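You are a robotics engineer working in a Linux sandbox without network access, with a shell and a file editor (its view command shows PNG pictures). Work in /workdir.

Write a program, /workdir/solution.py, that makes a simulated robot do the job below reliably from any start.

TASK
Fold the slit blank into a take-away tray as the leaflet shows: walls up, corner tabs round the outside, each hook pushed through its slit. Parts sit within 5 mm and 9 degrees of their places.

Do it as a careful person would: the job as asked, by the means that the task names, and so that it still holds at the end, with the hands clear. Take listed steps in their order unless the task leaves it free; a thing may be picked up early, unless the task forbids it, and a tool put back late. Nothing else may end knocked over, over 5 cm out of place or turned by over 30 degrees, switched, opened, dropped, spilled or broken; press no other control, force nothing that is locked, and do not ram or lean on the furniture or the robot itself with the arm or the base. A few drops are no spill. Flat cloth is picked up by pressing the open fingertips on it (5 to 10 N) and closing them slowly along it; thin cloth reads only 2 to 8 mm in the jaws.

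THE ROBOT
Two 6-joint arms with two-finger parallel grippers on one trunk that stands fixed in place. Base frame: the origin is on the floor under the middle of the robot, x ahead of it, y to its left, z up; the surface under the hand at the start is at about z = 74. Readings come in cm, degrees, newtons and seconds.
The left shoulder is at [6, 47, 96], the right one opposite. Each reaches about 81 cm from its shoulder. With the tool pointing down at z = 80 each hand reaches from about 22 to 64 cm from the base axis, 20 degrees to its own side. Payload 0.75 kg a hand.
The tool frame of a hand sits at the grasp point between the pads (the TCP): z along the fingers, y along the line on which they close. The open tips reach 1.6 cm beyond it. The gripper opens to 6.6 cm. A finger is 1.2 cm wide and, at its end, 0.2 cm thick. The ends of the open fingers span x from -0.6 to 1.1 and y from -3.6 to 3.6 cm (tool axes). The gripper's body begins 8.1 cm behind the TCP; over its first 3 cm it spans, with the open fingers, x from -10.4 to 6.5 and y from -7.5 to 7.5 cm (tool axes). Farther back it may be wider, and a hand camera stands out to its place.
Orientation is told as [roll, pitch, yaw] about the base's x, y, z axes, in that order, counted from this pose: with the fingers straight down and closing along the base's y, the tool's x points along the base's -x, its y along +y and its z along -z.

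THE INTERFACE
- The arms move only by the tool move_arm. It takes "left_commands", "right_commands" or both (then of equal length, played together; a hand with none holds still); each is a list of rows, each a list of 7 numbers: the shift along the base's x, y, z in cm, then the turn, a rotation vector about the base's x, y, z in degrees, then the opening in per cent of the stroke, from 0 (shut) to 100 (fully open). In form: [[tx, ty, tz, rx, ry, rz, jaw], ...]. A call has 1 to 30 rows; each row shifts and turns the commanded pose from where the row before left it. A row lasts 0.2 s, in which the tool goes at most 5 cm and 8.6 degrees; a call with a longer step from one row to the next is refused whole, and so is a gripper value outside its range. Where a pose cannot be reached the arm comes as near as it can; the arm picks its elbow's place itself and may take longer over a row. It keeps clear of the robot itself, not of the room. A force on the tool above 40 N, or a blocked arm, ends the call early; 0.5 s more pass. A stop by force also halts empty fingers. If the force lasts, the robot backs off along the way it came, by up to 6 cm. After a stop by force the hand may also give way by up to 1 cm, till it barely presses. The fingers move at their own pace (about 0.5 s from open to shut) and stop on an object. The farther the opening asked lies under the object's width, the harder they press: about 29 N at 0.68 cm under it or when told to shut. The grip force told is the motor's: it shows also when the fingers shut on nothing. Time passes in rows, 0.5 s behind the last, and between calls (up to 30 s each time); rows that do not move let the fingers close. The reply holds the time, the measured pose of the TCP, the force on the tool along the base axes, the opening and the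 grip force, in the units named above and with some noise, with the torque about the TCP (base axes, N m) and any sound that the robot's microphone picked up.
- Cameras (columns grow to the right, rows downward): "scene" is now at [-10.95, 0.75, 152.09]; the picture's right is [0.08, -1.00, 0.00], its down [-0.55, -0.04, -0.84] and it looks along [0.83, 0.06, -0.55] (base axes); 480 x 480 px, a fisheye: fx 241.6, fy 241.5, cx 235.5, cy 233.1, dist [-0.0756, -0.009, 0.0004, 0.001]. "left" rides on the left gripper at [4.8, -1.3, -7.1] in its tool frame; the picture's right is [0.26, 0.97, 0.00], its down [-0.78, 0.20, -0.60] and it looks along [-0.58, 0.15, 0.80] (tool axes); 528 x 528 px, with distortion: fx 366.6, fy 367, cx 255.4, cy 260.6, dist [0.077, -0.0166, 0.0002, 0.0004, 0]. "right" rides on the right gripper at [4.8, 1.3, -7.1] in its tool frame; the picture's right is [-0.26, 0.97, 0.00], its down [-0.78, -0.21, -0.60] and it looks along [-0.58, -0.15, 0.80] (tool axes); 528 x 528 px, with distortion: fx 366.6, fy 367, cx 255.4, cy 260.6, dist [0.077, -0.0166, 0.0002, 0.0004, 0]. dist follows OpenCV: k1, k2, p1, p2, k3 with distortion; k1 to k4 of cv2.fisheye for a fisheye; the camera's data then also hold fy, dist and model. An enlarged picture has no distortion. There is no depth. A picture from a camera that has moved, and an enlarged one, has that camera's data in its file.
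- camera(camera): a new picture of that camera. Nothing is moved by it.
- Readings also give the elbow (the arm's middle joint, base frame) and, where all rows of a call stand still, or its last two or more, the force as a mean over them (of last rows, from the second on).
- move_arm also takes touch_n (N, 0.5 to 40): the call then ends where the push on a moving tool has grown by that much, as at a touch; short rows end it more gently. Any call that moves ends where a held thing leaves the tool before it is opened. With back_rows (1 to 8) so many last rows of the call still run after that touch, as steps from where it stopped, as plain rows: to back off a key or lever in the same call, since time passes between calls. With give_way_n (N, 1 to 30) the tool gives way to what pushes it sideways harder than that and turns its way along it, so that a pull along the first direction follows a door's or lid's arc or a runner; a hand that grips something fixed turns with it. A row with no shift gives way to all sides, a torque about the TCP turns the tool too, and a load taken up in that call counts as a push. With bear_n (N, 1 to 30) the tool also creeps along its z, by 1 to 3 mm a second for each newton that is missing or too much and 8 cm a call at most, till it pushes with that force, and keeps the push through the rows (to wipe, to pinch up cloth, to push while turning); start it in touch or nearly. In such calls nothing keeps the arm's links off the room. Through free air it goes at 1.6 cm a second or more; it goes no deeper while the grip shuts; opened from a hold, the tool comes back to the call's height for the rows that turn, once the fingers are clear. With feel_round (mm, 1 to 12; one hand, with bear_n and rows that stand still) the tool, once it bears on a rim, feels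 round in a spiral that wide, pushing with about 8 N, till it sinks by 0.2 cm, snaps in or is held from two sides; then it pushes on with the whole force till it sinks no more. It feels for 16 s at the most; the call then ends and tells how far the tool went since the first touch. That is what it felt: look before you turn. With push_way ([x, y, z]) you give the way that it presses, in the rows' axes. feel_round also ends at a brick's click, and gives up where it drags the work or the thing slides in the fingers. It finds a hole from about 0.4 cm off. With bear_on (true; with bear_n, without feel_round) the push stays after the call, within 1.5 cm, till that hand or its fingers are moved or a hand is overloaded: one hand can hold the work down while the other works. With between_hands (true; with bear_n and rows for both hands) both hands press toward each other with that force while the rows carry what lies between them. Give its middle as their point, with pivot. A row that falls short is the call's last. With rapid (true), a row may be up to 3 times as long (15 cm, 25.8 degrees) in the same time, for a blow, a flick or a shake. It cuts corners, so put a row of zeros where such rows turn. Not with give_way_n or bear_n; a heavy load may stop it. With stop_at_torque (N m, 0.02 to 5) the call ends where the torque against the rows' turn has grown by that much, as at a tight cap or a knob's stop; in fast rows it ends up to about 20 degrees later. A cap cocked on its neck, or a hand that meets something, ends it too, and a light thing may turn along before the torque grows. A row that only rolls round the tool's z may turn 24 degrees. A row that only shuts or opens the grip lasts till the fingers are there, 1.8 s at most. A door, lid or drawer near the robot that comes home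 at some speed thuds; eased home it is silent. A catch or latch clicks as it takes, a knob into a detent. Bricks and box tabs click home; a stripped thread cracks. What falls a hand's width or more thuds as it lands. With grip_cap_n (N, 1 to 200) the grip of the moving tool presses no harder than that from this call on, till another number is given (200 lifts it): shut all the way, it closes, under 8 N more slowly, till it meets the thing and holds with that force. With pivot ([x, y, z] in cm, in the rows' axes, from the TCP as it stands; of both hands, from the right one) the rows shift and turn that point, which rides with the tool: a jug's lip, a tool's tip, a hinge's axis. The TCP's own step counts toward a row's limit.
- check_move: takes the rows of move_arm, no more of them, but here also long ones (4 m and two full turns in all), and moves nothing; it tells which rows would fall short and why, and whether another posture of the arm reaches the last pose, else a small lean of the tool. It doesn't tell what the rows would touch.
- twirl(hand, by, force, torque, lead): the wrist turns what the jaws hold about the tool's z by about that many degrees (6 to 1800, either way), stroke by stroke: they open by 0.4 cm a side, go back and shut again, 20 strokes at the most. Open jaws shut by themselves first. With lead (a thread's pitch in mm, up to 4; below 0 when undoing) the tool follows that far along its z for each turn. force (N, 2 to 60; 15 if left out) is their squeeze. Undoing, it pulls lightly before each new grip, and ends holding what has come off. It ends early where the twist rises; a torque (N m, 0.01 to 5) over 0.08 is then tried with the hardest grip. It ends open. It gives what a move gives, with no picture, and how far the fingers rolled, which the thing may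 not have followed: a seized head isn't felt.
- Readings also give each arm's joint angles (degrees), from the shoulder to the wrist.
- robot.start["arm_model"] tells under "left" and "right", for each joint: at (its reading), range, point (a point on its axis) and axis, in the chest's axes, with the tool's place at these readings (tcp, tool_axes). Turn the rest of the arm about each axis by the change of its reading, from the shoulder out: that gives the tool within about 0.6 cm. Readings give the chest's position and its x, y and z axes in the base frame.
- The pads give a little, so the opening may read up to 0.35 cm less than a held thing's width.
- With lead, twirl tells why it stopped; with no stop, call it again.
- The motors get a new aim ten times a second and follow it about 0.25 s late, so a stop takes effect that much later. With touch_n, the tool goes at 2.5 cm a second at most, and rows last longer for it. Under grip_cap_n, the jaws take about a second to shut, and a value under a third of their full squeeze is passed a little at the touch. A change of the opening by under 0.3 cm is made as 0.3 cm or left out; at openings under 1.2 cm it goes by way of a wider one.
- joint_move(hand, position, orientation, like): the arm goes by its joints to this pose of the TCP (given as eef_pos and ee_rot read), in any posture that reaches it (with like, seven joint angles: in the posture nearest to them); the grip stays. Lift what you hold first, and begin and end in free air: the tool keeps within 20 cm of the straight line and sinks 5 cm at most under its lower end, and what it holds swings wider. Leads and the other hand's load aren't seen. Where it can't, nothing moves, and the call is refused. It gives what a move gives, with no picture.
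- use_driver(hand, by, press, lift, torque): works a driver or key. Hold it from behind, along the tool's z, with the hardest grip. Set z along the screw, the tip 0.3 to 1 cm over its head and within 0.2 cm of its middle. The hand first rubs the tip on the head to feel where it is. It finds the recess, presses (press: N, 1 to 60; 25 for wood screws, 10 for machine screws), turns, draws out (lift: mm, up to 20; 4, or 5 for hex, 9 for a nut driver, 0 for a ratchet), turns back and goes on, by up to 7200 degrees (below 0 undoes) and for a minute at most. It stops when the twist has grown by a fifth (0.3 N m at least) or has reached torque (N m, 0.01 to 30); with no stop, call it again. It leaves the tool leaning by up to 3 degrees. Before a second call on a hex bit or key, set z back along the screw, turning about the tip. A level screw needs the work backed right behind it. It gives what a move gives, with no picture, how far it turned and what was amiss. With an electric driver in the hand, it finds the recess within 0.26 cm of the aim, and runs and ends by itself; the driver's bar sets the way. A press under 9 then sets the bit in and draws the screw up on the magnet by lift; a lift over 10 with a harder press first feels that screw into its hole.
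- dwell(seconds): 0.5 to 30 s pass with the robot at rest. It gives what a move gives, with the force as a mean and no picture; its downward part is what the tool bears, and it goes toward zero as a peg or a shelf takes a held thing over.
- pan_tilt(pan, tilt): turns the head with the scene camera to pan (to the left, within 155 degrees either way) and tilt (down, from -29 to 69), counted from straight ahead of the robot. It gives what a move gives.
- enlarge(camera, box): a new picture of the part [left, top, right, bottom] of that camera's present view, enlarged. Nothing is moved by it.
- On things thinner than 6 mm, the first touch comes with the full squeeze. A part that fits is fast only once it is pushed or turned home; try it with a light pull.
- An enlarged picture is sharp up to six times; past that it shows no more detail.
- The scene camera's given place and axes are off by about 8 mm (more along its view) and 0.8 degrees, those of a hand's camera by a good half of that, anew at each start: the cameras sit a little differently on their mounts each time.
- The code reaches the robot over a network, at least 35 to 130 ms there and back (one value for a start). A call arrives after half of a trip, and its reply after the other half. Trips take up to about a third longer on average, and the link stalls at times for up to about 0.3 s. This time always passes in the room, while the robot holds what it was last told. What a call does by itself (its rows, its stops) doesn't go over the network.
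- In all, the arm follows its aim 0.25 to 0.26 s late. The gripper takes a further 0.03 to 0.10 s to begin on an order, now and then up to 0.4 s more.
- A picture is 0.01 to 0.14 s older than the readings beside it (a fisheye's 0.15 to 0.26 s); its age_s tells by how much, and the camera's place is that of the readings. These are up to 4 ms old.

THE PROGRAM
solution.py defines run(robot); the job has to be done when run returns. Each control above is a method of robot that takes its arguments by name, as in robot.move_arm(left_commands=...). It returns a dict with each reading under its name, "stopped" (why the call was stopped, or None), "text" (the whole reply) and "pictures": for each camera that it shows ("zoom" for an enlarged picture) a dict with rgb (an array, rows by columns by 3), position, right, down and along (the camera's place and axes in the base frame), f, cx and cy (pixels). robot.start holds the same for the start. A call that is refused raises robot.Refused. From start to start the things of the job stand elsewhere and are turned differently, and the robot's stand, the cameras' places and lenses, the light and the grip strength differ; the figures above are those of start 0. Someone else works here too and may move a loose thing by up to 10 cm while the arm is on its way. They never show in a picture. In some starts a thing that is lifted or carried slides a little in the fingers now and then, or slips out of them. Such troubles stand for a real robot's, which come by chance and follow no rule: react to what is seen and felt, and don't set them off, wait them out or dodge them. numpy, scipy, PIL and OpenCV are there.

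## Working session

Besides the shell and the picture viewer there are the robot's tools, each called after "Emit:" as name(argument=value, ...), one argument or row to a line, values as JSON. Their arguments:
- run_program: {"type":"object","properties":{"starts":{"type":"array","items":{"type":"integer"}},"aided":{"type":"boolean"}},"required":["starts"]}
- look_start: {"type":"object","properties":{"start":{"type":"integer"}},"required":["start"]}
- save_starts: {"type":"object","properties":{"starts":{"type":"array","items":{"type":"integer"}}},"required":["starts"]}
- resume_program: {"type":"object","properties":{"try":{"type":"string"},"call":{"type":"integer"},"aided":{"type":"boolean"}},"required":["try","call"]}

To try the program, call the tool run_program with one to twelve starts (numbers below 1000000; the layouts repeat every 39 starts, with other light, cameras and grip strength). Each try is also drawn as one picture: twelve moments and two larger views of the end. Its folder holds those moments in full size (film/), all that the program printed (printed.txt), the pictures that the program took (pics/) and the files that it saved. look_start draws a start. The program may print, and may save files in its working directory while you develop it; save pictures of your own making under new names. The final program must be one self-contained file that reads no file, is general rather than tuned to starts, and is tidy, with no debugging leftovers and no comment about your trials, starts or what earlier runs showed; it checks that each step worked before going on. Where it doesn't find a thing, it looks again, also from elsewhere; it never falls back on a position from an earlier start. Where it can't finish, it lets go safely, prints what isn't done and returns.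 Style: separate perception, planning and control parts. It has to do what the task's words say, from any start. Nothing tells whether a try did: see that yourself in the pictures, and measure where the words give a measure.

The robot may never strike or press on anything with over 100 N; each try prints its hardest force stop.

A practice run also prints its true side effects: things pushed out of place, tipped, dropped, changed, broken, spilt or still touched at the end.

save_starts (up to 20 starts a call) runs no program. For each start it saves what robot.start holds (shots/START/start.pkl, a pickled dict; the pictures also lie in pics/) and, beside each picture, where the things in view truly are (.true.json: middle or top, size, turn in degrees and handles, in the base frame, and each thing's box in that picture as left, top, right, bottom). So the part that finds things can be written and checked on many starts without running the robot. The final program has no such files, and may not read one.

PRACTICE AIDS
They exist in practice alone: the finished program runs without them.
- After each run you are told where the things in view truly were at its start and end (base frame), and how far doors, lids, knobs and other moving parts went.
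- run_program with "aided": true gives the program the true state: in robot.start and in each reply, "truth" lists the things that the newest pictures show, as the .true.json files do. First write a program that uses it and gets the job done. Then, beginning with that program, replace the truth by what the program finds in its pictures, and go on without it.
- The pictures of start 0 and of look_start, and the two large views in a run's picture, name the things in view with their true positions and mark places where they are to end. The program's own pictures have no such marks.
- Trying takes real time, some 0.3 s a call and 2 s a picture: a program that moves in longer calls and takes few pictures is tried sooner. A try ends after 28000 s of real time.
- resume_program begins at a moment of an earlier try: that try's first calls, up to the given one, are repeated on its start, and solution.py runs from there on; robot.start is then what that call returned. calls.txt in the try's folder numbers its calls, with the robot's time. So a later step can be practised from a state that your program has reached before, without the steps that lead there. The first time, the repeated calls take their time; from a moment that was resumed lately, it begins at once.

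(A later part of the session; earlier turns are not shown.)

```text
truly, at the start (base frame, cm): slit tray blank middle [35.9, 8.7, 74.1], turned -111.0 degrees; slit tray blank right end wall middle [29.9, -7.2, 74.1], turned to 0.0 degrees (shut 90.0, open 0.0); slit tray blank left end wall middle [42.0, 24.5, 74.1], turned to 0.0 degrees (shut 90.0, open 0.0); slit tray blank front left corner tab middle [29.9, 29.0, 74.1], turned to 0.0 degrees (shut 90.0, open 0.0); slit tray blank back right corner tab middle [42.0, -11.7, 74.1], turned to 0.0 degrees (shut 90.0, open 0.0); slit tray blank back right hook middle [41.2, -13.7, 74.1], turned to 0.0 degrees (shut 90.0, open 0.0); slit tray blank front side wall middle [24.0, 13.2, 74.1], turned to 0.0 degrees (shut 90.0, open 0.0); slit tray blank back left hook middle [54.8, 21.8, 74.1], turned to 0.0 degrees (shut 90.0, open 0.0); slit tray blank back left corner tab middle [54.0, 19.8, 74.1], turned to 0.0 degrees (shut 90.0, open 0.0); tray leaflet middle [67.2, 18.8, 87.3], turned -97.0 degrees; slit tray blank back side wall middle [47.9, 4.1, 74.1], turned to 0.0 degrees (shut 90.0, open 0.0)
truly, at the end (base frame, cm): slit tray blank middle [36.1, 1.9, 74.1], turned -85.0 degrees; slit tray blank left end wall middle [34.8, 16.9, 76.0], turned to 89.3 degrees (shut 90.0, open 0.0); slit tray blank front left corner tab middle [25.5, 16.4, 76.1], turned to 89.5 degrees (shut 90.0, open 0.0); slit tray blank front left hook middle [27.2, 16.0, 76.1], turned to 95.1 degrees (shut 90.0, open 0.0); slit tray blank front right corner tab middle [28.0, -14.2, 76.1], turned to 89.8 degrees (shut 90.0, open 0.0); slit tray blank front right hook middle [29.6, -13.5, 76.1], turned to 92.3 degrees (shut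 90.0, open 0.0); slit tray blank back left hook middle [42.5, 17.3, 76.1], turned to 92.0 degrees (shut 90.0, open 0.0); slit tray blank back left corner tab middle [44.1, 17.9, 76.1], turned to 89.3 degrees (shut 90.0, open 0.0); slit tray blank right end wall middle [37.3, -13.2, 76.0], turned to 89.4 degrees (shut 90.0, open 0.0); slit tray blank back right hook middle [45.0, -12.3, 76.1], turned to 92.5 degrees (shut 90.0, open 0.0); slit tray blank back right corner tab middle [46.7, -12.6, 76.1], turned to 90.1 degrees (shut 90.0, open 0.0); slit tray blank front side wall middle [25.2, 1.0, 76.0], turned to 90.7 degrees (shut 90.0, open 0.0); slit tray blank back side wall middle [46.9, 2.8, 76.0], turned to 90.9 degrees (shut 90.0, open 0.0); tray leaflet middle [67.2, 18.8, 87.3], turned -97.0 degrees
truly, parts that move: slit tray blank right end wall turns from 90 (shut) to 0 (open) degrees: 0 at the start, 0 to 172 on the way, 89.4 at the end; slit tray blank left end wall turns from 90 (shut) to 0 (open) degrees: 0 at the start, -0.7 to 165.3 on the way, 89.3 at the end; slit tray blank front left corner tab turns from 90 (shut) to 0 (open) degrees: 0 at the start, -0.1 to 90.1 on the way, 89.5 at the end; slit tray blank back right corner tab turns from 90 (shut) to 0 (open) degrees: 0 at the start, 0 to 90.2 on the way, 90.1 at the end; slit tray blank back right hook turns from 90 (shut) to 0 (open) degrees: 0 at the start, 0 to 172 on the way, 92.5 at the end; slit tray blank front side wall turns from 90 (shut) to 0 (open) degrees: 0 at the start, 0 to 90.9 on the way, 90.7 at the end; slit tray blank back left hook turns from 90 (shut) to 0 (open) degrees: 0 at the start, 0 to 172 on the way, 92 at the end; slit tray blank back left corner tab turns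 from 90 (shut) to 0 (open) degrees: 0 at the start, 0 to 90.2 on the way, 89.3 at the end
The tray is folded and all four hooks hold.

start 88: the program ran to its end; ended at 1345 s after 935 calls; force stops 0; side effects: none; picture: runs/078_start88/film.png
truly, at the start (base frame, cm): slit tray blank middle [37.5, -2.6, 74.1], turned 88.0 degrees; slit tray blank right end wall middle [38.0, 14.4, 74.1], turned to 0.0 degrees (shut 90.0, open 0.0); slit tray blank left end wall middle [37.0, -19.5, 74.1], turned to 0.0 degrees (shut 90.0, open 0.0); slit tray blank back right corner tab middle [25.1, 14.6, 74.1], turned to 0.0 degrees (shut 90.0, open 0.0); slit tray blank back left corner tab middle [24.1, -19.0, 74.1], turned to 0.0 degrees (shut 90.0, open 0.0); slit tray blank front right hook middle [51.0, 16.0, 74.1], turned to 0.0 degrees (shut 90.0, open 0.0); slit tray blank front right corner tab middle [50.9, 13.8, 74.1], turned to 0.0 degrees (shut 90.0, open 0.0); slit tray blank back side wall middle [24.7, -2.2, 74.1], turned to 0.0 degrees (shut 90.0, open 0.0); slit tray blank front left corner tab middle [49.9, -19.8, 74.1], turned to 0.0 degrees (shut 90.0, open 0.0); slit tray blank front left hook middle [49.8, -22.0, 74.1], turned to 0.0 degrees (shut 90.0, open 0.0); slit tray blank front side wall middle [50.3, -3.0, 74.1], turned to 0.0 degrees (shut 90.0, open 0.0); tray leaflet middle [67.3, -0.5, 87.3], turned -86.0 degrees
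truly, at the end (base frame, cm): slit tray blank middle [36.8, -1.4, 74.1], turned 84.0 degrees; slit tray blank left end wall middle [35.2, -16.4, 76.0], turned to 89.4 degrees (shut 90.0, open 0.0); slit tray blank back right corner tab middle [29.0, 14.8, 76.1], turned to 89.6 degrees (shut 90.0, open 0.0); slit tray blank back left corner tab middle [25.9, -15.7, 76.1], turned to 89.9 degrees (shut 90.0, open 0.0); slit tray blank back left hook middle [27.6, -15.3, 76.1], turned to 93.1 degrees (shut 90.0, open 0.0); slit tray blank back right hook middle [30.6, 14.1, 76.1], turned to 93.3 degrees (shut 90.0, open 0.0); slit tray blank front left hook middle [42.9, -16.9, 76.1], turned to 94.9 degrees (shut 90.0, open 0.0); slit tray blank front left corner tab middle [44.5, -17.6, 76.1], turned to 89.5 degrees (shut 90.0, open 0.0); slit tray blank right end wall middle [38.3, 13.6, 76.0], turned to 89.4 degrees (shut 90.0, open 0.0); slit tray blank front right hook middle [45.9, 12.6, 76.1], turned to 92.2 degrees (shut 90.0, open 0.0); slit tray blank front right corner tab middle [47.6, 12.9, 76.1], turned to 90.1 degrees (shut 90.0, open 0.0); slit tray blank back side wall middle [25.9, -0.3, 76.0], turned to 90.7 degrees (shut 90.0, open 0.0); slit tray blank front side wall middle [47.6, -2.5, 76.0], turned to 90.9 degrees (shut 90.0, open 0.0)
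truly, parts that move: slit tray blank right end wall turns from 90 (shut) to 0 (open) degrees: 0 at the start, 0 to 172 on the way, 89.4 at the end; slit tray blank left end wall turns from 90 (shut) to 0 (open) degrees: 0 at the start, 0 to 166.3 on the way, 89.4 at the end; slit tray blank back right corner tab turns from 90 (shut) to 0 (open) degrees: 0 at the start, 0 to 90.3 on the way, 89.6 at the end; slit tray blank back left corner tab turns from 90 (shut) to 0 (open) degrees: 0 at the start, 0 to 90.2 on the way, 89.9 at the end; slit tray blank front right hook turns from 90 (shut) to 0 (open) degrees: 0 at the start, 0 to 172 on the way, 92.2 at the end; slit tray blank front right corner tab turns from 90 (shut) to 0 (open) degrees: 0 at the start, 0 to 90.2 on the way, 90.1 at the end; slit tray blank back side wall turns from 90 (shut) to 0 (open) degrees: 0 at the start, 0 to 90.9 on the way, 90.7 at the end; slit tray blank front left corner tab turns from 90 (shut) to 0 (open) degrees: 0 at the start, 0 to 90.3 on the way, 89.5 at the end
Trying again: the right hand does not see the blank where it was
The tray is folded and all four hooks hold.

start 89: the program ran to its end; ended at 1265 s after 844 calls; force stops 0; side effects: none; picture: runs/078_start89/film.png
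truly, at the start (base frame, cm): slit tray blank middle [38.3, -2.1, 74.1], turned -88.0 degrees; slit tray blank front right corner tab middle [25.9, -19.3, 74.1], turned to 0.0 degrees (shut 90.0, open 0.0); slit tray blank right end wall middle [38.8, -19.1, 74.1], turned to 0.0 degrees (shut 90.0, open 0.0); slit tray blank front side wall middle [25.6, -2.5, 74.1], turned to 0.0 degrees (shut 90.0, open 0.0); slit tray blank front left corner tab middle [24.9, 14.3, 74.1], turned to 0.0 degrees (shut 90.0, open 0.0); slit tray blank front left hook middle [24.9, 16.5, 74.1], turned to 0.0 degrees (shut 90.0, open 0.0); slit tray blank left end wall middle [37.8, 14.8, 74.1], turned to 0.0 degrees (shut 90.0, open 0.0); slit tray blank back right corner tab middle [51.8, -18.5, 74.1], turned to 0.0 degrees (shut 90.0, open 0.0); slit tray blank back right hook middle [51.8, -20.7, 74.1], turned to 0.0 degrees (shut 90.0, open 0.0); slit tray blank back side wall middle [51.1, -1.7, 74.1], turned to 0.0 degrees (shut 90.0, open 0.0); tray leaflet middle [66.1, -13.9, 87.3], turned -110.0 degrees; slit tray blank back left corner tab middle [50.7, 15.1, 74.1], turned to 0.0 degrees (shut 90.0, open 0.0); slit tray blank back left hook middle [50.7, 17.3, 74.1], turned to 0.0 degrees (shut 90.0, open 0.0)
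truly, at the end (base frame, cm): slit tray blank middle [37.7, 1.9, 74.1], turned -109.0 degrees; slit tray blank front left corner tab middle [33.9, 19.5, 76.1], turned to 89.5 degrees (shut 90.0, open 0.0); slit tray blank front left hook middle [35.3, 18.4, 76.1], turned to 92.7 degrees (shut 90.0, open 0.0); slit tray blank back right corner tab middle [41.6, -15.6, 76.1], turned to 89.8 degrees (shut 90.0, open 0.0); slit tray blank back right hook middle [40.1, -14.6, 76.1], turned to 92.5 degrees (shut 90.0, open 0.0); slit tray blank left end wall middle [42.6, 16.2, 76.0], turned to 89.4 degrees (shut 90.0, open 0.0); slit tray blank right end wall middle [32.8, -12.3, 76.0], turned to 89.4 degrees (shut 90.0, open 0.0); slit tray blank front right hook middle [25.6, -9.6, 76.1], turned to 92.6 degrees (shut 90.0, open 0.0); slit tray blank front right corner tab middle [23.9, -9.5, 76.1], turned to 89.4 degrees (shut 90.0, open 0.0); slit tray blank back left hook middle [49.8, 13.4, 76.1], turned to 93.5 degrees (shut 90.0, open 0.0); slit tray blank front side wall middle [27.4, 5.5, 76.0], turned to 90.4 degrees (shut 90.0, open 0.0); slit tray blank back left corner tab middle [51.6, 13.3, 76.1], turned to 90.1 degrees (shut 90.0, open 0.0); slit tray blank back side wall middle [48.0, -1.6, 76.0], turned to 90.9 degrees (shut 90.0, open 0.0); tray leaflet middle [66.1, -13.9, 87.3], turned -110.0 degrees
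truly, parts that move: slit tray blank front right corner tab turns from 90 (shut) to 0 (open) degrees: 0 at the start, 0 to 90.2 on the way, 89.4 at the end; slit tray blank right end wall turns from 90 (shut) to 0 (open) degrees: 0 at the start, -1.1 to 165.7 on the way, 89.4 at the end; slit tray blank front side wall turns from 90 (shut) to 0 (open) degrees: 0 at the start, 0 to 91 on the way, 90.4 at the end; slit tray blank front left corner tab turns from 90 (shut) to 0 (open) degrees: 0 at the start, 0 to 90.2 on the way, 89.5 at the end; slit tray blank front left hook turns from 90 (shut) to 0 (open) degrees: 0 at the start, 0 to 172 on the way, 92.7 at the end; slit tray blank left end wall turns from 90 (shut) to 0 (open) degrees: 0 at the start, 0 to 172 on the way, 89.4 at the end; slit tray blank back right corner tab turns from 90 (shut) to 0 (open) degrees: 0 at the start, 0 to 90.2 on the way, 89.8 at the end; slit tray blank back right hook turns from 90 (shut) to 0 (open) degrees: 0 at the start, 0 to 172 on the way, 92.5 at the end
The tray is folded and all four hooks hold.

start 90: the program ran to its end; ended at 1313 s after 888 calls; force stops 0; side effects: none; picture: runs/078_start90/film.png
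truly, at the start (base frame, cm): slit tray blank middle [32.7, 5.7, 74.1], turned -92.0 degrees; slit tray blank right end wall middle [32.2, -11.3, 74.1], turned to 0.0 degrees (shut 90.0, open 0.0); slit tray blank front right corner tab middle [19.3, -10.8, 74.1], turned to 0.0 degrees (shut 90.0, open 0.0); slit tray blank front right hook middle [19.3, -13.0, 74.1], turned to 0.0 degrees (shut 90.0, open 0.0); slit tray blank front side wall middle [20.0, 6.1, 74.1], turned to 0.0 degrees (shut 90.0, open 0.0); slit tray blank back left hook middle [46.2, 24.3, 74.1], turned to 0.0 degrees (shut 90.0, open 0.0); slit tray blank back right corner tab middle [45.1, -11.6, 74.1], turned to 0.0 degrees (shut 90.0, open 0.0); slit tray blank back left corner tab middle [46.2, 22.1, 74.1], turned to 0.0 degrees (shut 90.0, open 0.0); slit tray blank back right hook middle [45.0, -13.7, 74.1], turned to 0.0 degrees (shut 90.0, open 0.0); slit tray blank back side wall middle [45.5, 5.3, 74.1], turned to 0.0 degrees (shut 90.0, open 0.0); slit tray blank left end wall middle [33.3, 22.6, 74.1], turned to 0.0 degrees (shut 90.0, open 0.0); tray leaflet middle [66.4, -8.6, 87.3], turned -92.0 degrees
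truly, at the end (base frame, cm): slit tray blank middle [34.9, 1.5, 74.1], turned -91.0 degrees; slit tray blank front left corner tab middle [25.8, 17.0, 76.1], turned to 89.7 degrees (shut 90.0, open 0.0); slit tray blank front left hook middle [27.5, 16.5, 76.1], turned to 92.6 degrees (shut 90.0, open 0.0); slit tray blank left end wall middle [35.2, 16.6, 76.0], turned to 89.5 degrees (shut 90.0, open 0.0); slit tray blank right end wall middle [34.5, -13.5, 76.0], turned to 89.4 degrees (shut 90.0, open 0.0); slit tray blank front right corner tab middle [25.2, -13.6, 76.1], turned to 89.3 degrees (shut 90.0, open 0.0); slit tray blank front right hook middle [26.9, -13.2, 76.1], turned to 90.5 degrees (shut 90.0, open 0.0); slit tray blank back left hook middle [42.8, 16.2, 76.1], turned to 90.8 degrees (shut 90.0, open 0.0); slit tray blank back left corner tab middle [44.5, 16.6, 76.1], turned to 90.0 degrees (shut 90.0, open 0.0); slit tray blank back right hook middle [42.2, -13.4, 76.1], turned to 92.5 degrees (shut 90.0, open 0.0); slit tray blank back right corner tab middle [43.9, -14.0, 76.1], turned to 90.1 degrees (shut 90.0, open 0.0); slit tray blank front side wall middle [24.0, 1.8, 76.0], turned to 90.4 degrees (shut 90.0, open 0.0); slit tray blank back side wall middle [45.7, 1.3, 76.0], turned to 90.9 degrees (shut 90.0, open 0.0); tray leaflet middle [66.4, -8.6, 87.3], turned -92.0 degrees
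truly, parts that move: slit tray blank right end wall turns from 90 (shut) to 0 (open) degrees: 0 at the start, 0 to 172 on the way, 89.4 at the end; slit tray blank front right corner tab turns from 90 (shut) to 0 (open) degrees: 0 at the start, 0 to 90.1 on the way, 89.3 at the end; slit tray blank front right hook turns from 90 (shut) to 0 (open) degrees: 0 at the start, 0 to 172 on the way, 90.5 at the end; slit tray blank front side wall turns from 90 (shut) to 0 (open) degrees: 0 at the start, 0 to 90.9 on the way, 90.4 at the end; slit tray blank back left hook turns from 90 (shut) to 0 (open) degrees: 0 at the start, -0.1 to 172 on the way, 90.8 at the end; slit tray blank back right corner tab turns from 90 (shut) to 0 (open) degrees: 0 at the start, 0 to 90.2 on the way, 90.1 at the end; slit tray blank back left corner tab turns from 90 (shut) to 0 (open) degrees: 0 at the start, 0 to 90.4 on the way, 90 at the end; slit tray blank back right hook turns from 90 (shut) to 0 (open) degrees: 0 at the start, 0 to 172 on the way, 92.5 at the end
The tray is folded and all four hooks hold.

start 91: the program ran to its end; ended at 1296 s after 821 calls; force stops 0; side effects: none; picture: runs/078_start91/film.png
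truly, at the start (base frame, cm): slit tray blank middle [46.5, 6.8, 74.1], turned -91.0 degrees; slit tray blank front left corner tab middle [33.7, 23.7, 74.1], turned to 0.0 degrees (shut 90.0, open 0.0); slit tray blank front left hook middle [33.7, 25.9, 74.1], turned to 0.0 degrees (shut 90.0, open 0.0); slit tray blank front right corner tab middle [33.4, -9.9, 74.1], turned to 0.0 degrees (shut 90.0, open 0.0); slit tray blank front right hook middle [33.4, -12.1, 74.1], turned to 0.0 degrees (shut 90.0, open 0.0); slit tray blank left end wall middle [46.6, 23.7, 74.1], turned to 0.0 degrees (shut 90.0, open 0.0); slit tray blank right end wall middle [46.3, -10.2, 74.1], turned to 0.0 degrees (shut 90.0, open 0.0); slit tray blank front side wall middle [33.7, 6.9, 74.1], turned to 0.0 degrees (shut 90.0, open 0.0); slit tray blank back left corner tab middle [59.5, 23.5, 74.1], turned to 0.0 degrees (shut 90.0, open 0.0); slit tray blank back left hook middle [59.5, 25.7, 74.1], turned to 0.0 degrees (shut 90.0, open 0.0); slit tray blank back right corner tab middle [59.2, -10.2, 74.1], turned to 0.0 degrees (shut 90.0, open 0.0); slit tray blank back right hook middle [59.2, -12.3, 74.1], turned to 0.0 degrees (shut 90.0, open 0.0); slit tray blank back side wall middle [59.2, 6.7, 74.1], turned to 0.0 degrees (shut 90.0, open 0.0)
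truly, at the end (base frame, cm): slit tray blank middle [37.3, 6.0, 74.1], turned -97.0 degrees; slit tray blank front left corner tab middle [30.0, 22.4, 76.1], turned to 89.5 degrees (shut 90.0, open 0.0); slit tray blank front left hook middle [31.6, 21.7, 76.1], turned to 92.8 degrees (shut 90.0, open 0.0); slit tray blank left end wall middle [39.2, 20.9, 76.0], turned to 89.4 degrees (shut 90.0, open 0.0); slit tray blank back left hook middle [46.8, 19.7, 76.1], turned to 91.0 degrees (shut 90.0, open 0.0); slit tray blank back left corner tab middle [48.5, 20.0, 76.1], turned to 89.8 degrees (shut 90.0, open 0.0); slit tray blank right end wall middle [35.4, -9.0, 76.0], turned to 89.4 degrees (shut 90.0, open 0.0); slit tray blank front right corner tab middle [26.0, -8.0, 76.1], turned to 89.3 degrees (shut 90.0, open 0.0); slit tray blank front right hook middle [27.8, -7.8, 76.1], turned to 93.2 degrees (shut 90.0, open 0.0); slit tray blank front side wall middle [26.5, 7.4, 76.0], turned to 90.4 degrees (shut 90.0, open 0.0); slit tray blank back right hook middle [43.0, -9.7, 76.1], turned to 92.9 degrees (shut 90.0, open 0.0); slit tray blank back right corner tab middle [44.6, -10.4, 76.1], turned to 90.1 degrees (shut 90.0, open 0.0); slit tray blank back side wall middle [48.1, 4.6, 76.0], turned to 90.9 degrees (shut 90.0, open 0.0)
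truly, parts that move: slit tray blank front left corner tab turns from 90 (shut) to 0 (open) degrees: 0 at the start, -0.1 to 90.2 on the way, 89.5 at the end; slit tray blank front left hook turns from 90 (shut) to 0 (open) degrees: 0 at the start, 0 to 172 on the way, 92.8 at the end; slit tray blank front right corner tab turns from 90 (shut) to 0 (open) degrees: 0 at the start, 0 to 90.1 on the way, 89.3 at the end; slit tray blank front right hook turns from 90 (shut) to 0 (open) degrees: 0 at the start, -0.1 to 172 on the way, 93.2 at the end; slit tray blank left end wall turns from 90 (shut) to 0 (open) degrees: 0 at the start, 0 to 169.7 on the way, 89.4 at the end; slit tray blank right end wall turns from 90 (shut) to 0 (open) degrees: 0 at the start, 0 to 172 on the way, 89.4 at the end; slit tray blank front side wall turns from 90 (shut) to 0 (open) degrees: 0 at the start, 0 to 90.9 on the way, 90.4 at the end; slit tray blank back left corner tab turns from 90 (shut) to 0 (open) degrees: 0 at the start, 0 to 90.2 on the way, 89.8 at the end
The tray is folded and all four hooks hold.

start 94: the program ran to its end; ended at 1276 s after 866 calls; force stops 0; side effects: none; picture: runs/078_start94/film.png
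truly, at the start (base frame, cm): slit tray blank middle [35.8, 10.2, 74.1], turned -62.0 degrees; slit tray blank back left hook middle [38.1, 33.1, 74.1], turned to 0.0 degrees (shut 90.0, open 0.0); slit tray blank back left corner tab middle [39.2, 31.2, 74.1], turned to 0.0 degrees (shut 90.0, open 0.0); slit tray blank left end wall middle [27.8, 25.2, 74.1], turned to 0.0 degrees (shut 90.0, open 0.0); slit tray blank front right corner tab middle [32.4, -10.7, 74.1], turned to 0.0 degrees (shut 90.0, open 0.0); slit tray blank right end wall middle [43.8, -4.7, 74.1], turned to 0.0 degrees (shut 90.0, open 0.0); slit tray blank front right hook middle [33.5, -12.6, 74.1], turned to 0.0 degrees (shut 90.0, open 0.0); slit tray blank front side wall middle [24.6, 4.2, 74.1], turned to 0.0 degrees (shut 90.0, open 0.0); slit tray blank back side wall middle [47.0, 16.3, 74.1], turned to 0.0 degrees (shut 90.0, open 0.0); slit tray blank back right corner tab middle [55.2, 1.6, 74.1], turned to 0.0 degrees (shut 90.0, open 0.0); slit tray blank back right hook middle [56.2, -0.4, 74.1], turned to 0.0 degrees (shut 90.0, open 0.0); tray leaflet middle [67.4, 23.0, 87.3], turned -78.0 degrees
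truly, at the end (base frame, cm): slit tray blank middle [35.1, -1.8, 74.1], turned -91.0 degrees; slit tray blank right end wall middle [34.8, -16.9, 76.0], turned to 89.4 degrees (shut 90.0, open 0.0); slit tray blank front right corner tab middle [25.4, -17.0, 76.1], turned to 89.4 degrees (shut 90.0, open 0.0); slit tray blank front right hook middle [27.1, -16.5, 76.1], turned to 92.5 degrees (shut 90.0, open 0.0); slit tray blank back right hook middle [42.5, -16.8, 76.1], turned to 92.3 degrees (shut 90.0, open 0.0); slit tray blank front left corner tab middle [26.0, 13.6, 76.1], turned to 89.8 degrees (shut 90.0, open 0.0); slit tray blank front left hook middle [27.6, 13.1, 76.1], turned to 92.3 degrees (shut 90.0, open 0.0); slit tray blank back right corner tab middle [44.1, -17.3, 76.1], turned to 89.9 degrees (shut 90.0, open 0.0); slit tray blank left end wall middle [35.3, 13.2, 76.0], turned to 89.5 degrees (shut 90.0, open 0.0); slit tray blank back left hook middle [43.0, 12.8, 76.1], turned to 90.2 degrees (shut 90.0, open 0.0); slit tray blank back left corner tab middle [44.7, 13.3, 76.1], turned to 90.3 degrees (shut 90.0, open 0.0); slit tray blank front side wall middle [24.2, -1.6, 76.0], turned to 90.4 degrees (shut 90.0, open 0.0); tray leaflet middle [67.4, 23.0, 87.3], turned -78.0 degrees; slit tray blank back side wall middle [45.9, -2.0, 76.0], turned to 90.9 degrees (shut 90.0, open 0.0)
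truly, parts that move: slit tray blank back left hook turns from 90 (shut) to 0 (open) degrees: 0 at the start, -0.4 to 172 on the way, 90.2 at the end; slit tray blank back left corner tab turns from 90 (shut) to 0 (open) degrees: 0 at the start, 0 to 90.4 on the way, 90.3 at the end; slit tray blank left end wall turns from 90 (shut) to 0 (open) degrees: 0 at the start, -0.4 to 166.9 on the way, 89.5 at the end; slit tray blank front right corner tab turns from 90 (shut) to 0 (open) degrees: 0 at the start, 0 to 90.1 on the way, 89.4 at the end; slit tray blank right end wall turns from 90 (shut) to 0 (open) degrees: 0 at the start, 0 to 172 on the way, 89.4 at the end; slit tray blank front right hook turns from 90 (shut) to 0 (open) degrees: 0 at the start, 0 to 172 on the way, 92.5 at the end; slit tray blank front side wall turns from 90 (shut) to 0 (open) degrees: 0 at the start, 0 to 90.9 on the way, 90.4 at the end; slit tray blank back side wall turns from 90 (shut) to 0 (open) degrees: 0 at the start, 0 to 90.9 on the way, 90.9 at the end
The tray is folded and all four hooks hold.
```

View /workdir/runs/078_start143/film.png

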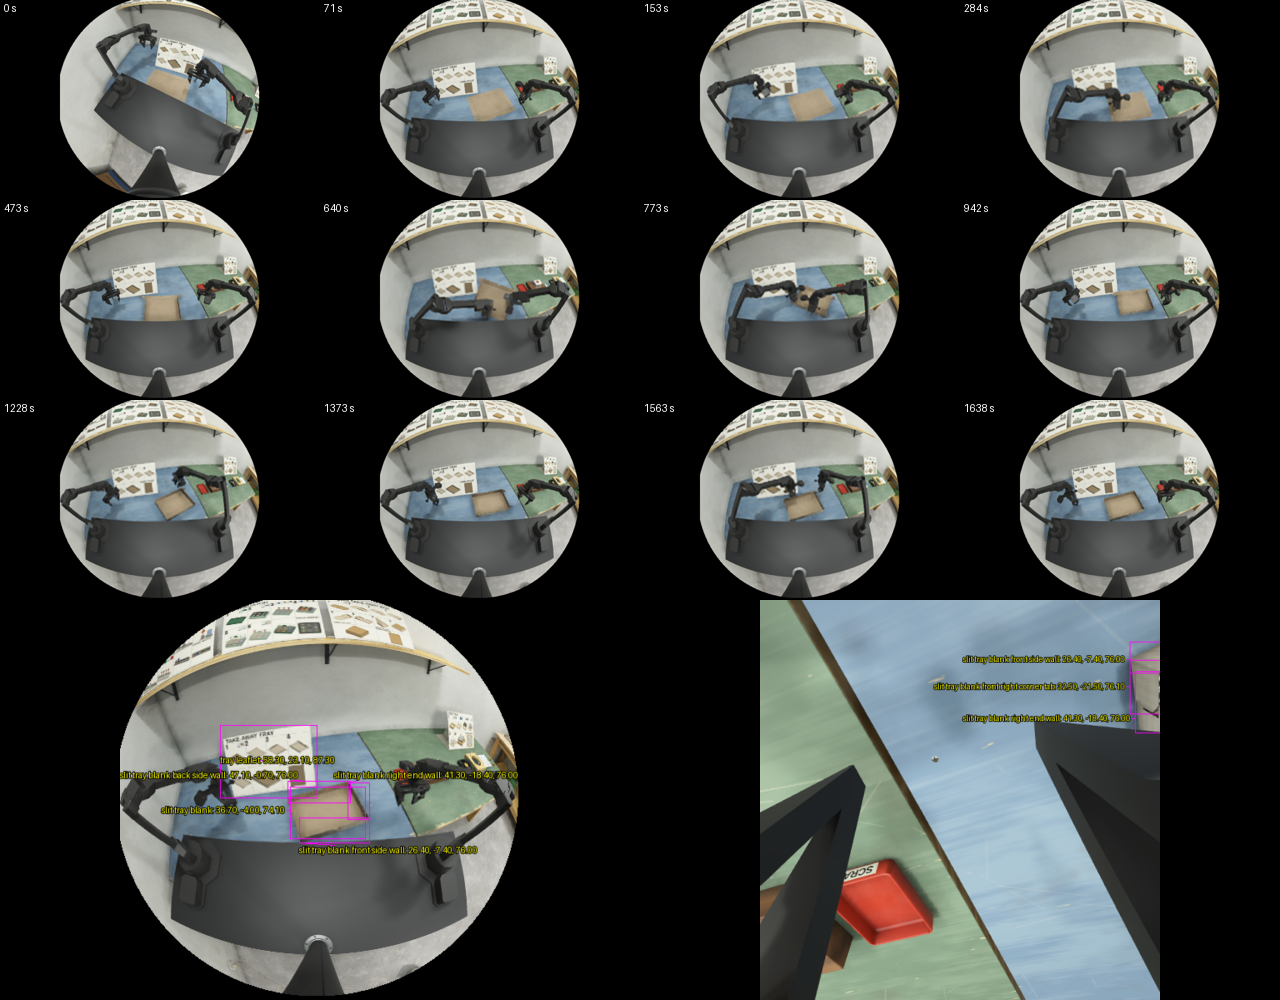

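```bash
cd /workdir && ls runs/078_start143 runs/078_start143/film && cat runs/078_start*/printed.txt | sort | uniq -c; df -h /workdir | tail -1
```

```text
runs/078_start143:
calls.txt
film
film.png
pics
printed.txt
solution.py

runs/078_start143/film:
00_0s.png
01_71s.png
02_153s.png
03_284s.png
04_473s.png
05_640s.png
06_773s.png
07_942s.png
08_1228s.png
09_1373s.png
10_1563s.png
11_1638s.png
     12 The tray is folded and all four hooks hold.
      1 Trying again: the left hand cannot reach
      1 Trying again: the left hand does not see the blank where it was
      2 Trying again: the right hand does not see the blank where it was
/dev/vda        252G  5.8G   76G   8% /
```

Emit:
run_program(
  starts=[96,97,98,99,100,101,103,105,107,108,110,111],
  aided=false,
)

```text
start 96: the program ran to its end; ended at 1202 s after 824 calls; force stops 0; side effects: none; picture: runs/079_start96/film.png
truly, at the start (base frame, cm): slit tray blank middle [37.3, 1.6, 74.1], turned -82.0 degrees; slit tray blank left end wall middle [34.9, 18.4, 74.1], turned to 0.0 degrees (shut 90.0, open 0.0); slit tray blank back left hook middle [47.4, 22.2, 74.1], turned to 0.0 degrees (shut 90.0, open 0.0); slit tray blank back left corner tab middle [47.7, 20.1, 74.1], turned to 0.0 degrees (shut 90.0, open 0.0); slit tray blank front right corner tab middle [26.8, -16.9, 74.1], turned to 0.0 degrees (shut 90.0, open 0.0); slit tray blank right end wall middle [39.6, -15.2, 74.1], turned to 0.0 degrees (shut 90.0, open 0.0); slit tray blank front right hook middle [27.2, -19.0, 74.1], turned to 0.0 degrees (shut 90.0, open 0.0); slit tray blank back side wall middle [49.9, 3.4, 74.1], turned to 0.0 degrees (shut 90.0, open 0.0); slit tray blank front side wall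 middle [24.6, -0.2, 74.1], turned to 0.0 degrees (shut 90.0, open 0.0); slit tray blank back right corner tab middle [52.4, -13.3, 74.1], turned to 0.0 degrees (shut 90.0, open 0.0); slit tray blank back right hook middle [52.7, -15.4, 74.1], turned to 0.0 degrees (shut 90.0, open 0.0); tray leaflet middle [66.2, -5.2, 87.3], turned -84.0 degrees
truly, at the end (base frame, cm): slit tray blank middle [35.2, -0.2, 74.1], turned -86.0 degrees; slit tray blank front right corner tab middle [27.1, -16.2, 76.1], turned to 89.6 degrees (shut 90.0, open 0.0); slit tray blank front right hook middle [28.7, -15.6, 76.1], turned to 92.3 degrees (shut 90.0, open 0.0); slit tray blank right end wall middle [36.4, -15.3, 76.0], turned to 89.4 degrees (shut 90.0, open 0.0); slit tray blank left end wall middle [34.1, 14.8, 76.0], turned to 89.4 degrees (shut 90.0, open 0.0); slit tray blank front left hook middle [26.4, 14.0, 76.1], turned to 90.1 degrees (shut 90.0, open 0.0); slit tray blank front left corner tab middle [24.7, 14.3, 76.1], turned to 89.3 degrees (shut 90.0, open 0.0); slit tray blank back left hook middle [41.7, 15.1, 76.1], turned to 92.4 degrees (shut 90.0, open 0.0); slit tray blank back left corner tab middle [43.4, 15.7, 76.1], turned to 89.9 degrees (shut 90.0, open 0.0); slit tray blank back right hook middle [44.0, -14.4, 76.1], turned to 92.6 degrees (shut 90.0, open 0.0); slit tray blank back right corner tab middle [45.7, -14.8, 76.1], turned to 90.1 degrees (shut 90.0, open 0.0); slit tray blank front side wall middle [24.4, -1.1, 76.0], turned to 90.4 degrees (shut 90.0, open 0.0); slit tray blank back side wall middle [46.1, 0.6, 76.0], turned to 90.9 degrees (shut 90.0, open 0.0)
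truly, parts that move: slit tray blank left end wall turns from 90 (shut) to 0 (open) degrees: 0 at the start, 0 to 172 on the way, 89.4 at the end; slit tray blank back left hook turns from 90 (shut) to 0 (open) degrees: 0 at the start, 0 to 172 on the way, 92.4 at the end; slit tray blank back left corner tab turns from 90 (shut) to 0 (open) degrees: 0 at the start, 0 to 90.2 on the way, 89.9 at the end; slit tray blank front right corner tab turns from 90 (shut) to 0 (open) degrees: 0 at the start, 0 to 90.2 on the way, 89.6 at the end; slit tray blank right end wall turns from 90 (shut) to 0 (open) degrees: 0 at the start, 0 to 165.9 on the way, 89.4 at the end; slit tray blank front right hook turns from 90 (shut) to 0 (open) degrees: 0 at the start, 0 to 172 on the way, 92.3 at the end; slit tray blank back side wall turns from 90 (shut) to 0 (open) degrees: 0 at the start, 0 to 90.9 on the way, 90.9 at the end; slit tray blank front side wall turns from 90 (shut) to 0 (open) degrees: 0 at the start, 0 to 90.9 on the way, 90.4 at the end
Trying again: the left hand does not see the blank where it was
The tray is folded and all four hooks hold.

start 97: the program ran to its end; ended at 1376 s after 923 calls; force stops 0; side effects: none; picture: runs/079_start97/film.png
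truly, at the start (base frame, cm): slit tray blank middle [40.6, 6.5, 74.1], turned -106.0 degrees; slit tray blank right end wall middle [36.0, -9.8, 74.1], turned to 0.0 degrees (shut 90.0, open 0.0); slit tray blank front right corner tab middle [23.6, -6.2, 74.1], turned to 0.0 degrees (shut 90.0, open 0.0); slit tray blank front left corner tab middle [32.8, 26.2, 74.1], turned to 0.0 degrees (shut 90.0, open 0.0); slit tray blank front left hook middle [33.4, 28.3, 74.1], turned to 0.0 degrees (shut 90.0, open 0.0); slit tray blank left end wall middle [45.3, 22.8, 74.1], turned to 0.0 degrees (shut 90.0, open 0.0); slit tray blank back right corner tab middle [48.4, -13.3, 74.1], turned to 0.0 degrees (shut 90.0, open 0.0); slit tray blank back right hook middle [47.8, -15.4, 74.1], turned to 0.0 degrees (shut 90.0, open 0.0); slit tray blank front side wall middle [28.3, 10.0, 74.1], turned to 0.0 degrees (shut 90.0, open 0.0); slit tray blank back side wall middle [52.9, 3.0, 74.1], turned to 0.0 degrees (shut 90.0, open 0.0); slit tray blank back left corner tab middle [57.7, 19.1, 74.1], turned to 0.0 degrees (shut 90.0, open 0.0); slit tray blank back left hook middle [58.2, 21.2, 74.1], turned to 0.0 degrees (shut 90.0, open 0.0)
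truly, at the end (base frame, cm): slit tray blank middle [34.6, 2.1, 74.1], turned -91.0 degrees; slit tray blank front left corner tab middle [25.3, 17.5, 76.1], turned to 89.5 degrees (shut 90.0, open 0.0); slit tray blank front left hook middle [27.0, 17.0, 76.1], turned to 92.4 degrees (shut 90.0, open 0.0); slit tray blank left end wall middle [34.7, 17.2, 76.0], turned to 89.4 degrees (shut 90.0, open 0.0); slit tray blank back left hook middle [42.4, 16.8, 76.1], turned to 92.7 degrees (shut 90.0, open 0.0); slit tray blank front right corner tab middle [25.0, -13.1, 76.1], turned to 89.3 degrees (shut 90.0, open 0.0); slit tray blank right end wall middle [34.4, -13.0, 76.0], turned to 89.4 degrees (shut 90.0, open 0.0); slit tray blank back left corner tab middle [44.1, 17.3, 76.1], turned to 89.8 degrees (shut 90.0, open 0.0); slit tray blank front right hook middle [26.7, -12.7, 76.1], turned to 93.7 degrees (shut 90.0, open 0.0); slit tray blank back right hook middle [42.1, -12.8, 76.1], turned to 90.4 degrees (shut 90.0, open 0.0); slit tray blank back right corner tab middle [43.8, -13.3, 76.1], turned to 90.1 degrees (shut 90.0, open 0.0); slit tray blank front side wall middle [23.7, 2.2, 76.0], turned to 90.3 degrees (shut 90.0, open 0.0); slit tray blank back side wall middle [45.4, 2.0, 76.0], turned to 90.9 degrees (shut 90.0, open 0.0)
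truly, parts that move: slit tray blank right end wall turns from 90 (shut) to 0 (open) degrees: 0 at the start, 0 to 172 on the way, 89.4 at the end; slit tray blank front right corner tab turns from 90 (shut) to 0 (open) degrees: 0 at the start, 0 to 90.2 on the way, 89.3 at the end; slit tray blank front left corner tab turns from 90 (shut) to 0 (open) degrees: 0 at the start, 0 to 90.2 on the way, 89.5 at the end; slit tray blank front left hook turns from 90 (shut) to 0 (open) degrees: 0 at the start, -0.2 to 172 on the way, 92.4 at the end; slit tray blank left end wall turns from 90 (shut) to 0 (open) degrees: 0 at the start, -0.8 to 167.4 on the way, 89.4 at the end; slit tray blank back right corner tab turns from 90 (shut) to 0 (open) degrees: 0 at the start, 0 to 90.3 on the way, 90.1 at the end; slit tray blank back right hook turns from 90 (shut) to 0 (open) degrees: 0 at the start, 0 to 172 on the way, 90.4 at the end; slit tray blank front side wall turns from 90 (shut) to 0 (open) degrees: 0 at the start, 0 to 91 on the way, 90.3 at the end
The tray is folded and all four hooks hold.

start 98: the program ran to its end; ended at 1415 s after 979 calls; force stops 0; side effects: none; picture: runs/079_start98/film.png
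truly, at the start (base frame, cm): slit tray blank middle [26.9, 10.9, 74.1], turned -71.0 degrees; slit tray blank right end wall middle [32.4, -5.1, 74.1], turned to 0.0 degrees (shut 90.0, open 0.0); slit tray blank back right corner tab middle [44.6, -0.8, 74.1], turned to 0.0 degrees (shut 90.0, open 0.0); slit tray blank back right hook middle [45.3, -2.9, 74.1], turned to 0.0 degrees (shut 90.0, open 0.0); slit tray blank left end wall middle [21.3, 26.9, 74.1], turned to 0.0 degrees (shut 90.0, open 0.0); slit tray blank back side wall middle [38.9, 15.1, 74.1], turned to 0.0 degrees (shut 90.0, open 0.0); tray leaflet middle [66.2, 18.6, 87.3], turned -91.0 degrees
truly, at the end (base frame, cm): slit tray blank middle [37.6, -2.2, 74.1], turned -72.0 degrees; slit tray blank front right corner tab middle [33.3, -19.7, 76.1], turned to 89.8 degrees (shut 90.0, open 0.0); slit tray blank front right hook middle [34.8, -18.7, 76.1], turned to 92.5 degrees (shut 90.0, open 0.0); slit tray blank right end wall middle [42.2, -16.6, 76.0], turned to 89.4 degrees (shut 90.0, open 0.0); slit tray blank back left corner tab middle [41.9, 15.2, 76.1], turned to 89.8 degrees (shut 90.0, open 0.0); slit tray blank left end wall middle [33.1, 12.1, 76.0], turned to 89.6 degrees (shut 90.0, open 0.0); slit tray blank back left hook middle [40.5, 14.2, 76.1], turned to 92.4 degrees (shut 90.0, open 0.0); slit tray blank front left hook middle [25.8, 9.5, 76.1], turned to 92.3 degrees (shut 90.0, open 0.0); slit tray blank front left corner tab middle [24.1, 9.5, 76.1], turned to 90.0 degrees (shut 90.0, open 0.0); slit tray blank back right hook middle [49.4, -14.0, 76.1], turned to 92.7 degrees (shut 90.0, open 0.0); slit tray blank back right corner tab middle [51.2,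 -14.0, 76.1], turned to 90.1 degrees (shut 90.0, open 0.0); slit tray blank front side wall middle [27.3, -5.5, 76.0], turned to 90.6 degrees (shut 90.0, open 0.0); tray leaflet middle [66.2, 18.6, 87.3], turned -91.0 degrees; slit tray blank back side wall middle [48.0, 1.0, 76.0], turned to 90.9 degrees (shut 90.0, open 0.0)
truly, parts that move: slit tray blank right end wall turns from 90 (shut) to 0 (open) degrees: 0 at the start, 0 to 172 on the way, 89.4 at the end; slit tray blank back right corner tab turns from 90 (shut) to 0 (open) degrees: 0 at the start, 0 to 90.2 on the way, 90.1 at the end; slit tray blank back right hook turns from 90 (shut) to 0 (open) degrees: 0 at the start, -0.3 to 172 on the way, 92.7 at the end; slit tray blank left end wall turns from 90 (shut) to 0 (open) degrees: 0 at the start, -0.7 to 172 on the way, 89.6 at the end; slit tray blank back side wall turns from 90 (shut) to 0 (open) degrees: 0 at the start, 0 to 90.9 on the way, 90.9 at the end; slit tray blank back left hook turns from 90 (shut) to 0 (open) degrees: 0 at the start, 0 to 172 on the way, 92.4 at the end; slit tray blank back left corner tab turns from 90 (shut) to 0 (open) degrees: 0 at the start, 0 to 90.6 on the way, 89.8 at the end; slit tray blank front left corner tab turns from 90 (shut) to 0 (open) degrees: 0 at the start, 0 to 90.5 on the way, 90 at the end
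Trying again: stopped in row 11 (left hand): the held thing left the tool; the commanded pose is now the measured one
The tray is folded and all four hooks hold.

start 99: the program ran to its end; ended at 1405 s after 984 calls; force stops 0; side effects: none; picture: runs/079_start99/film.png
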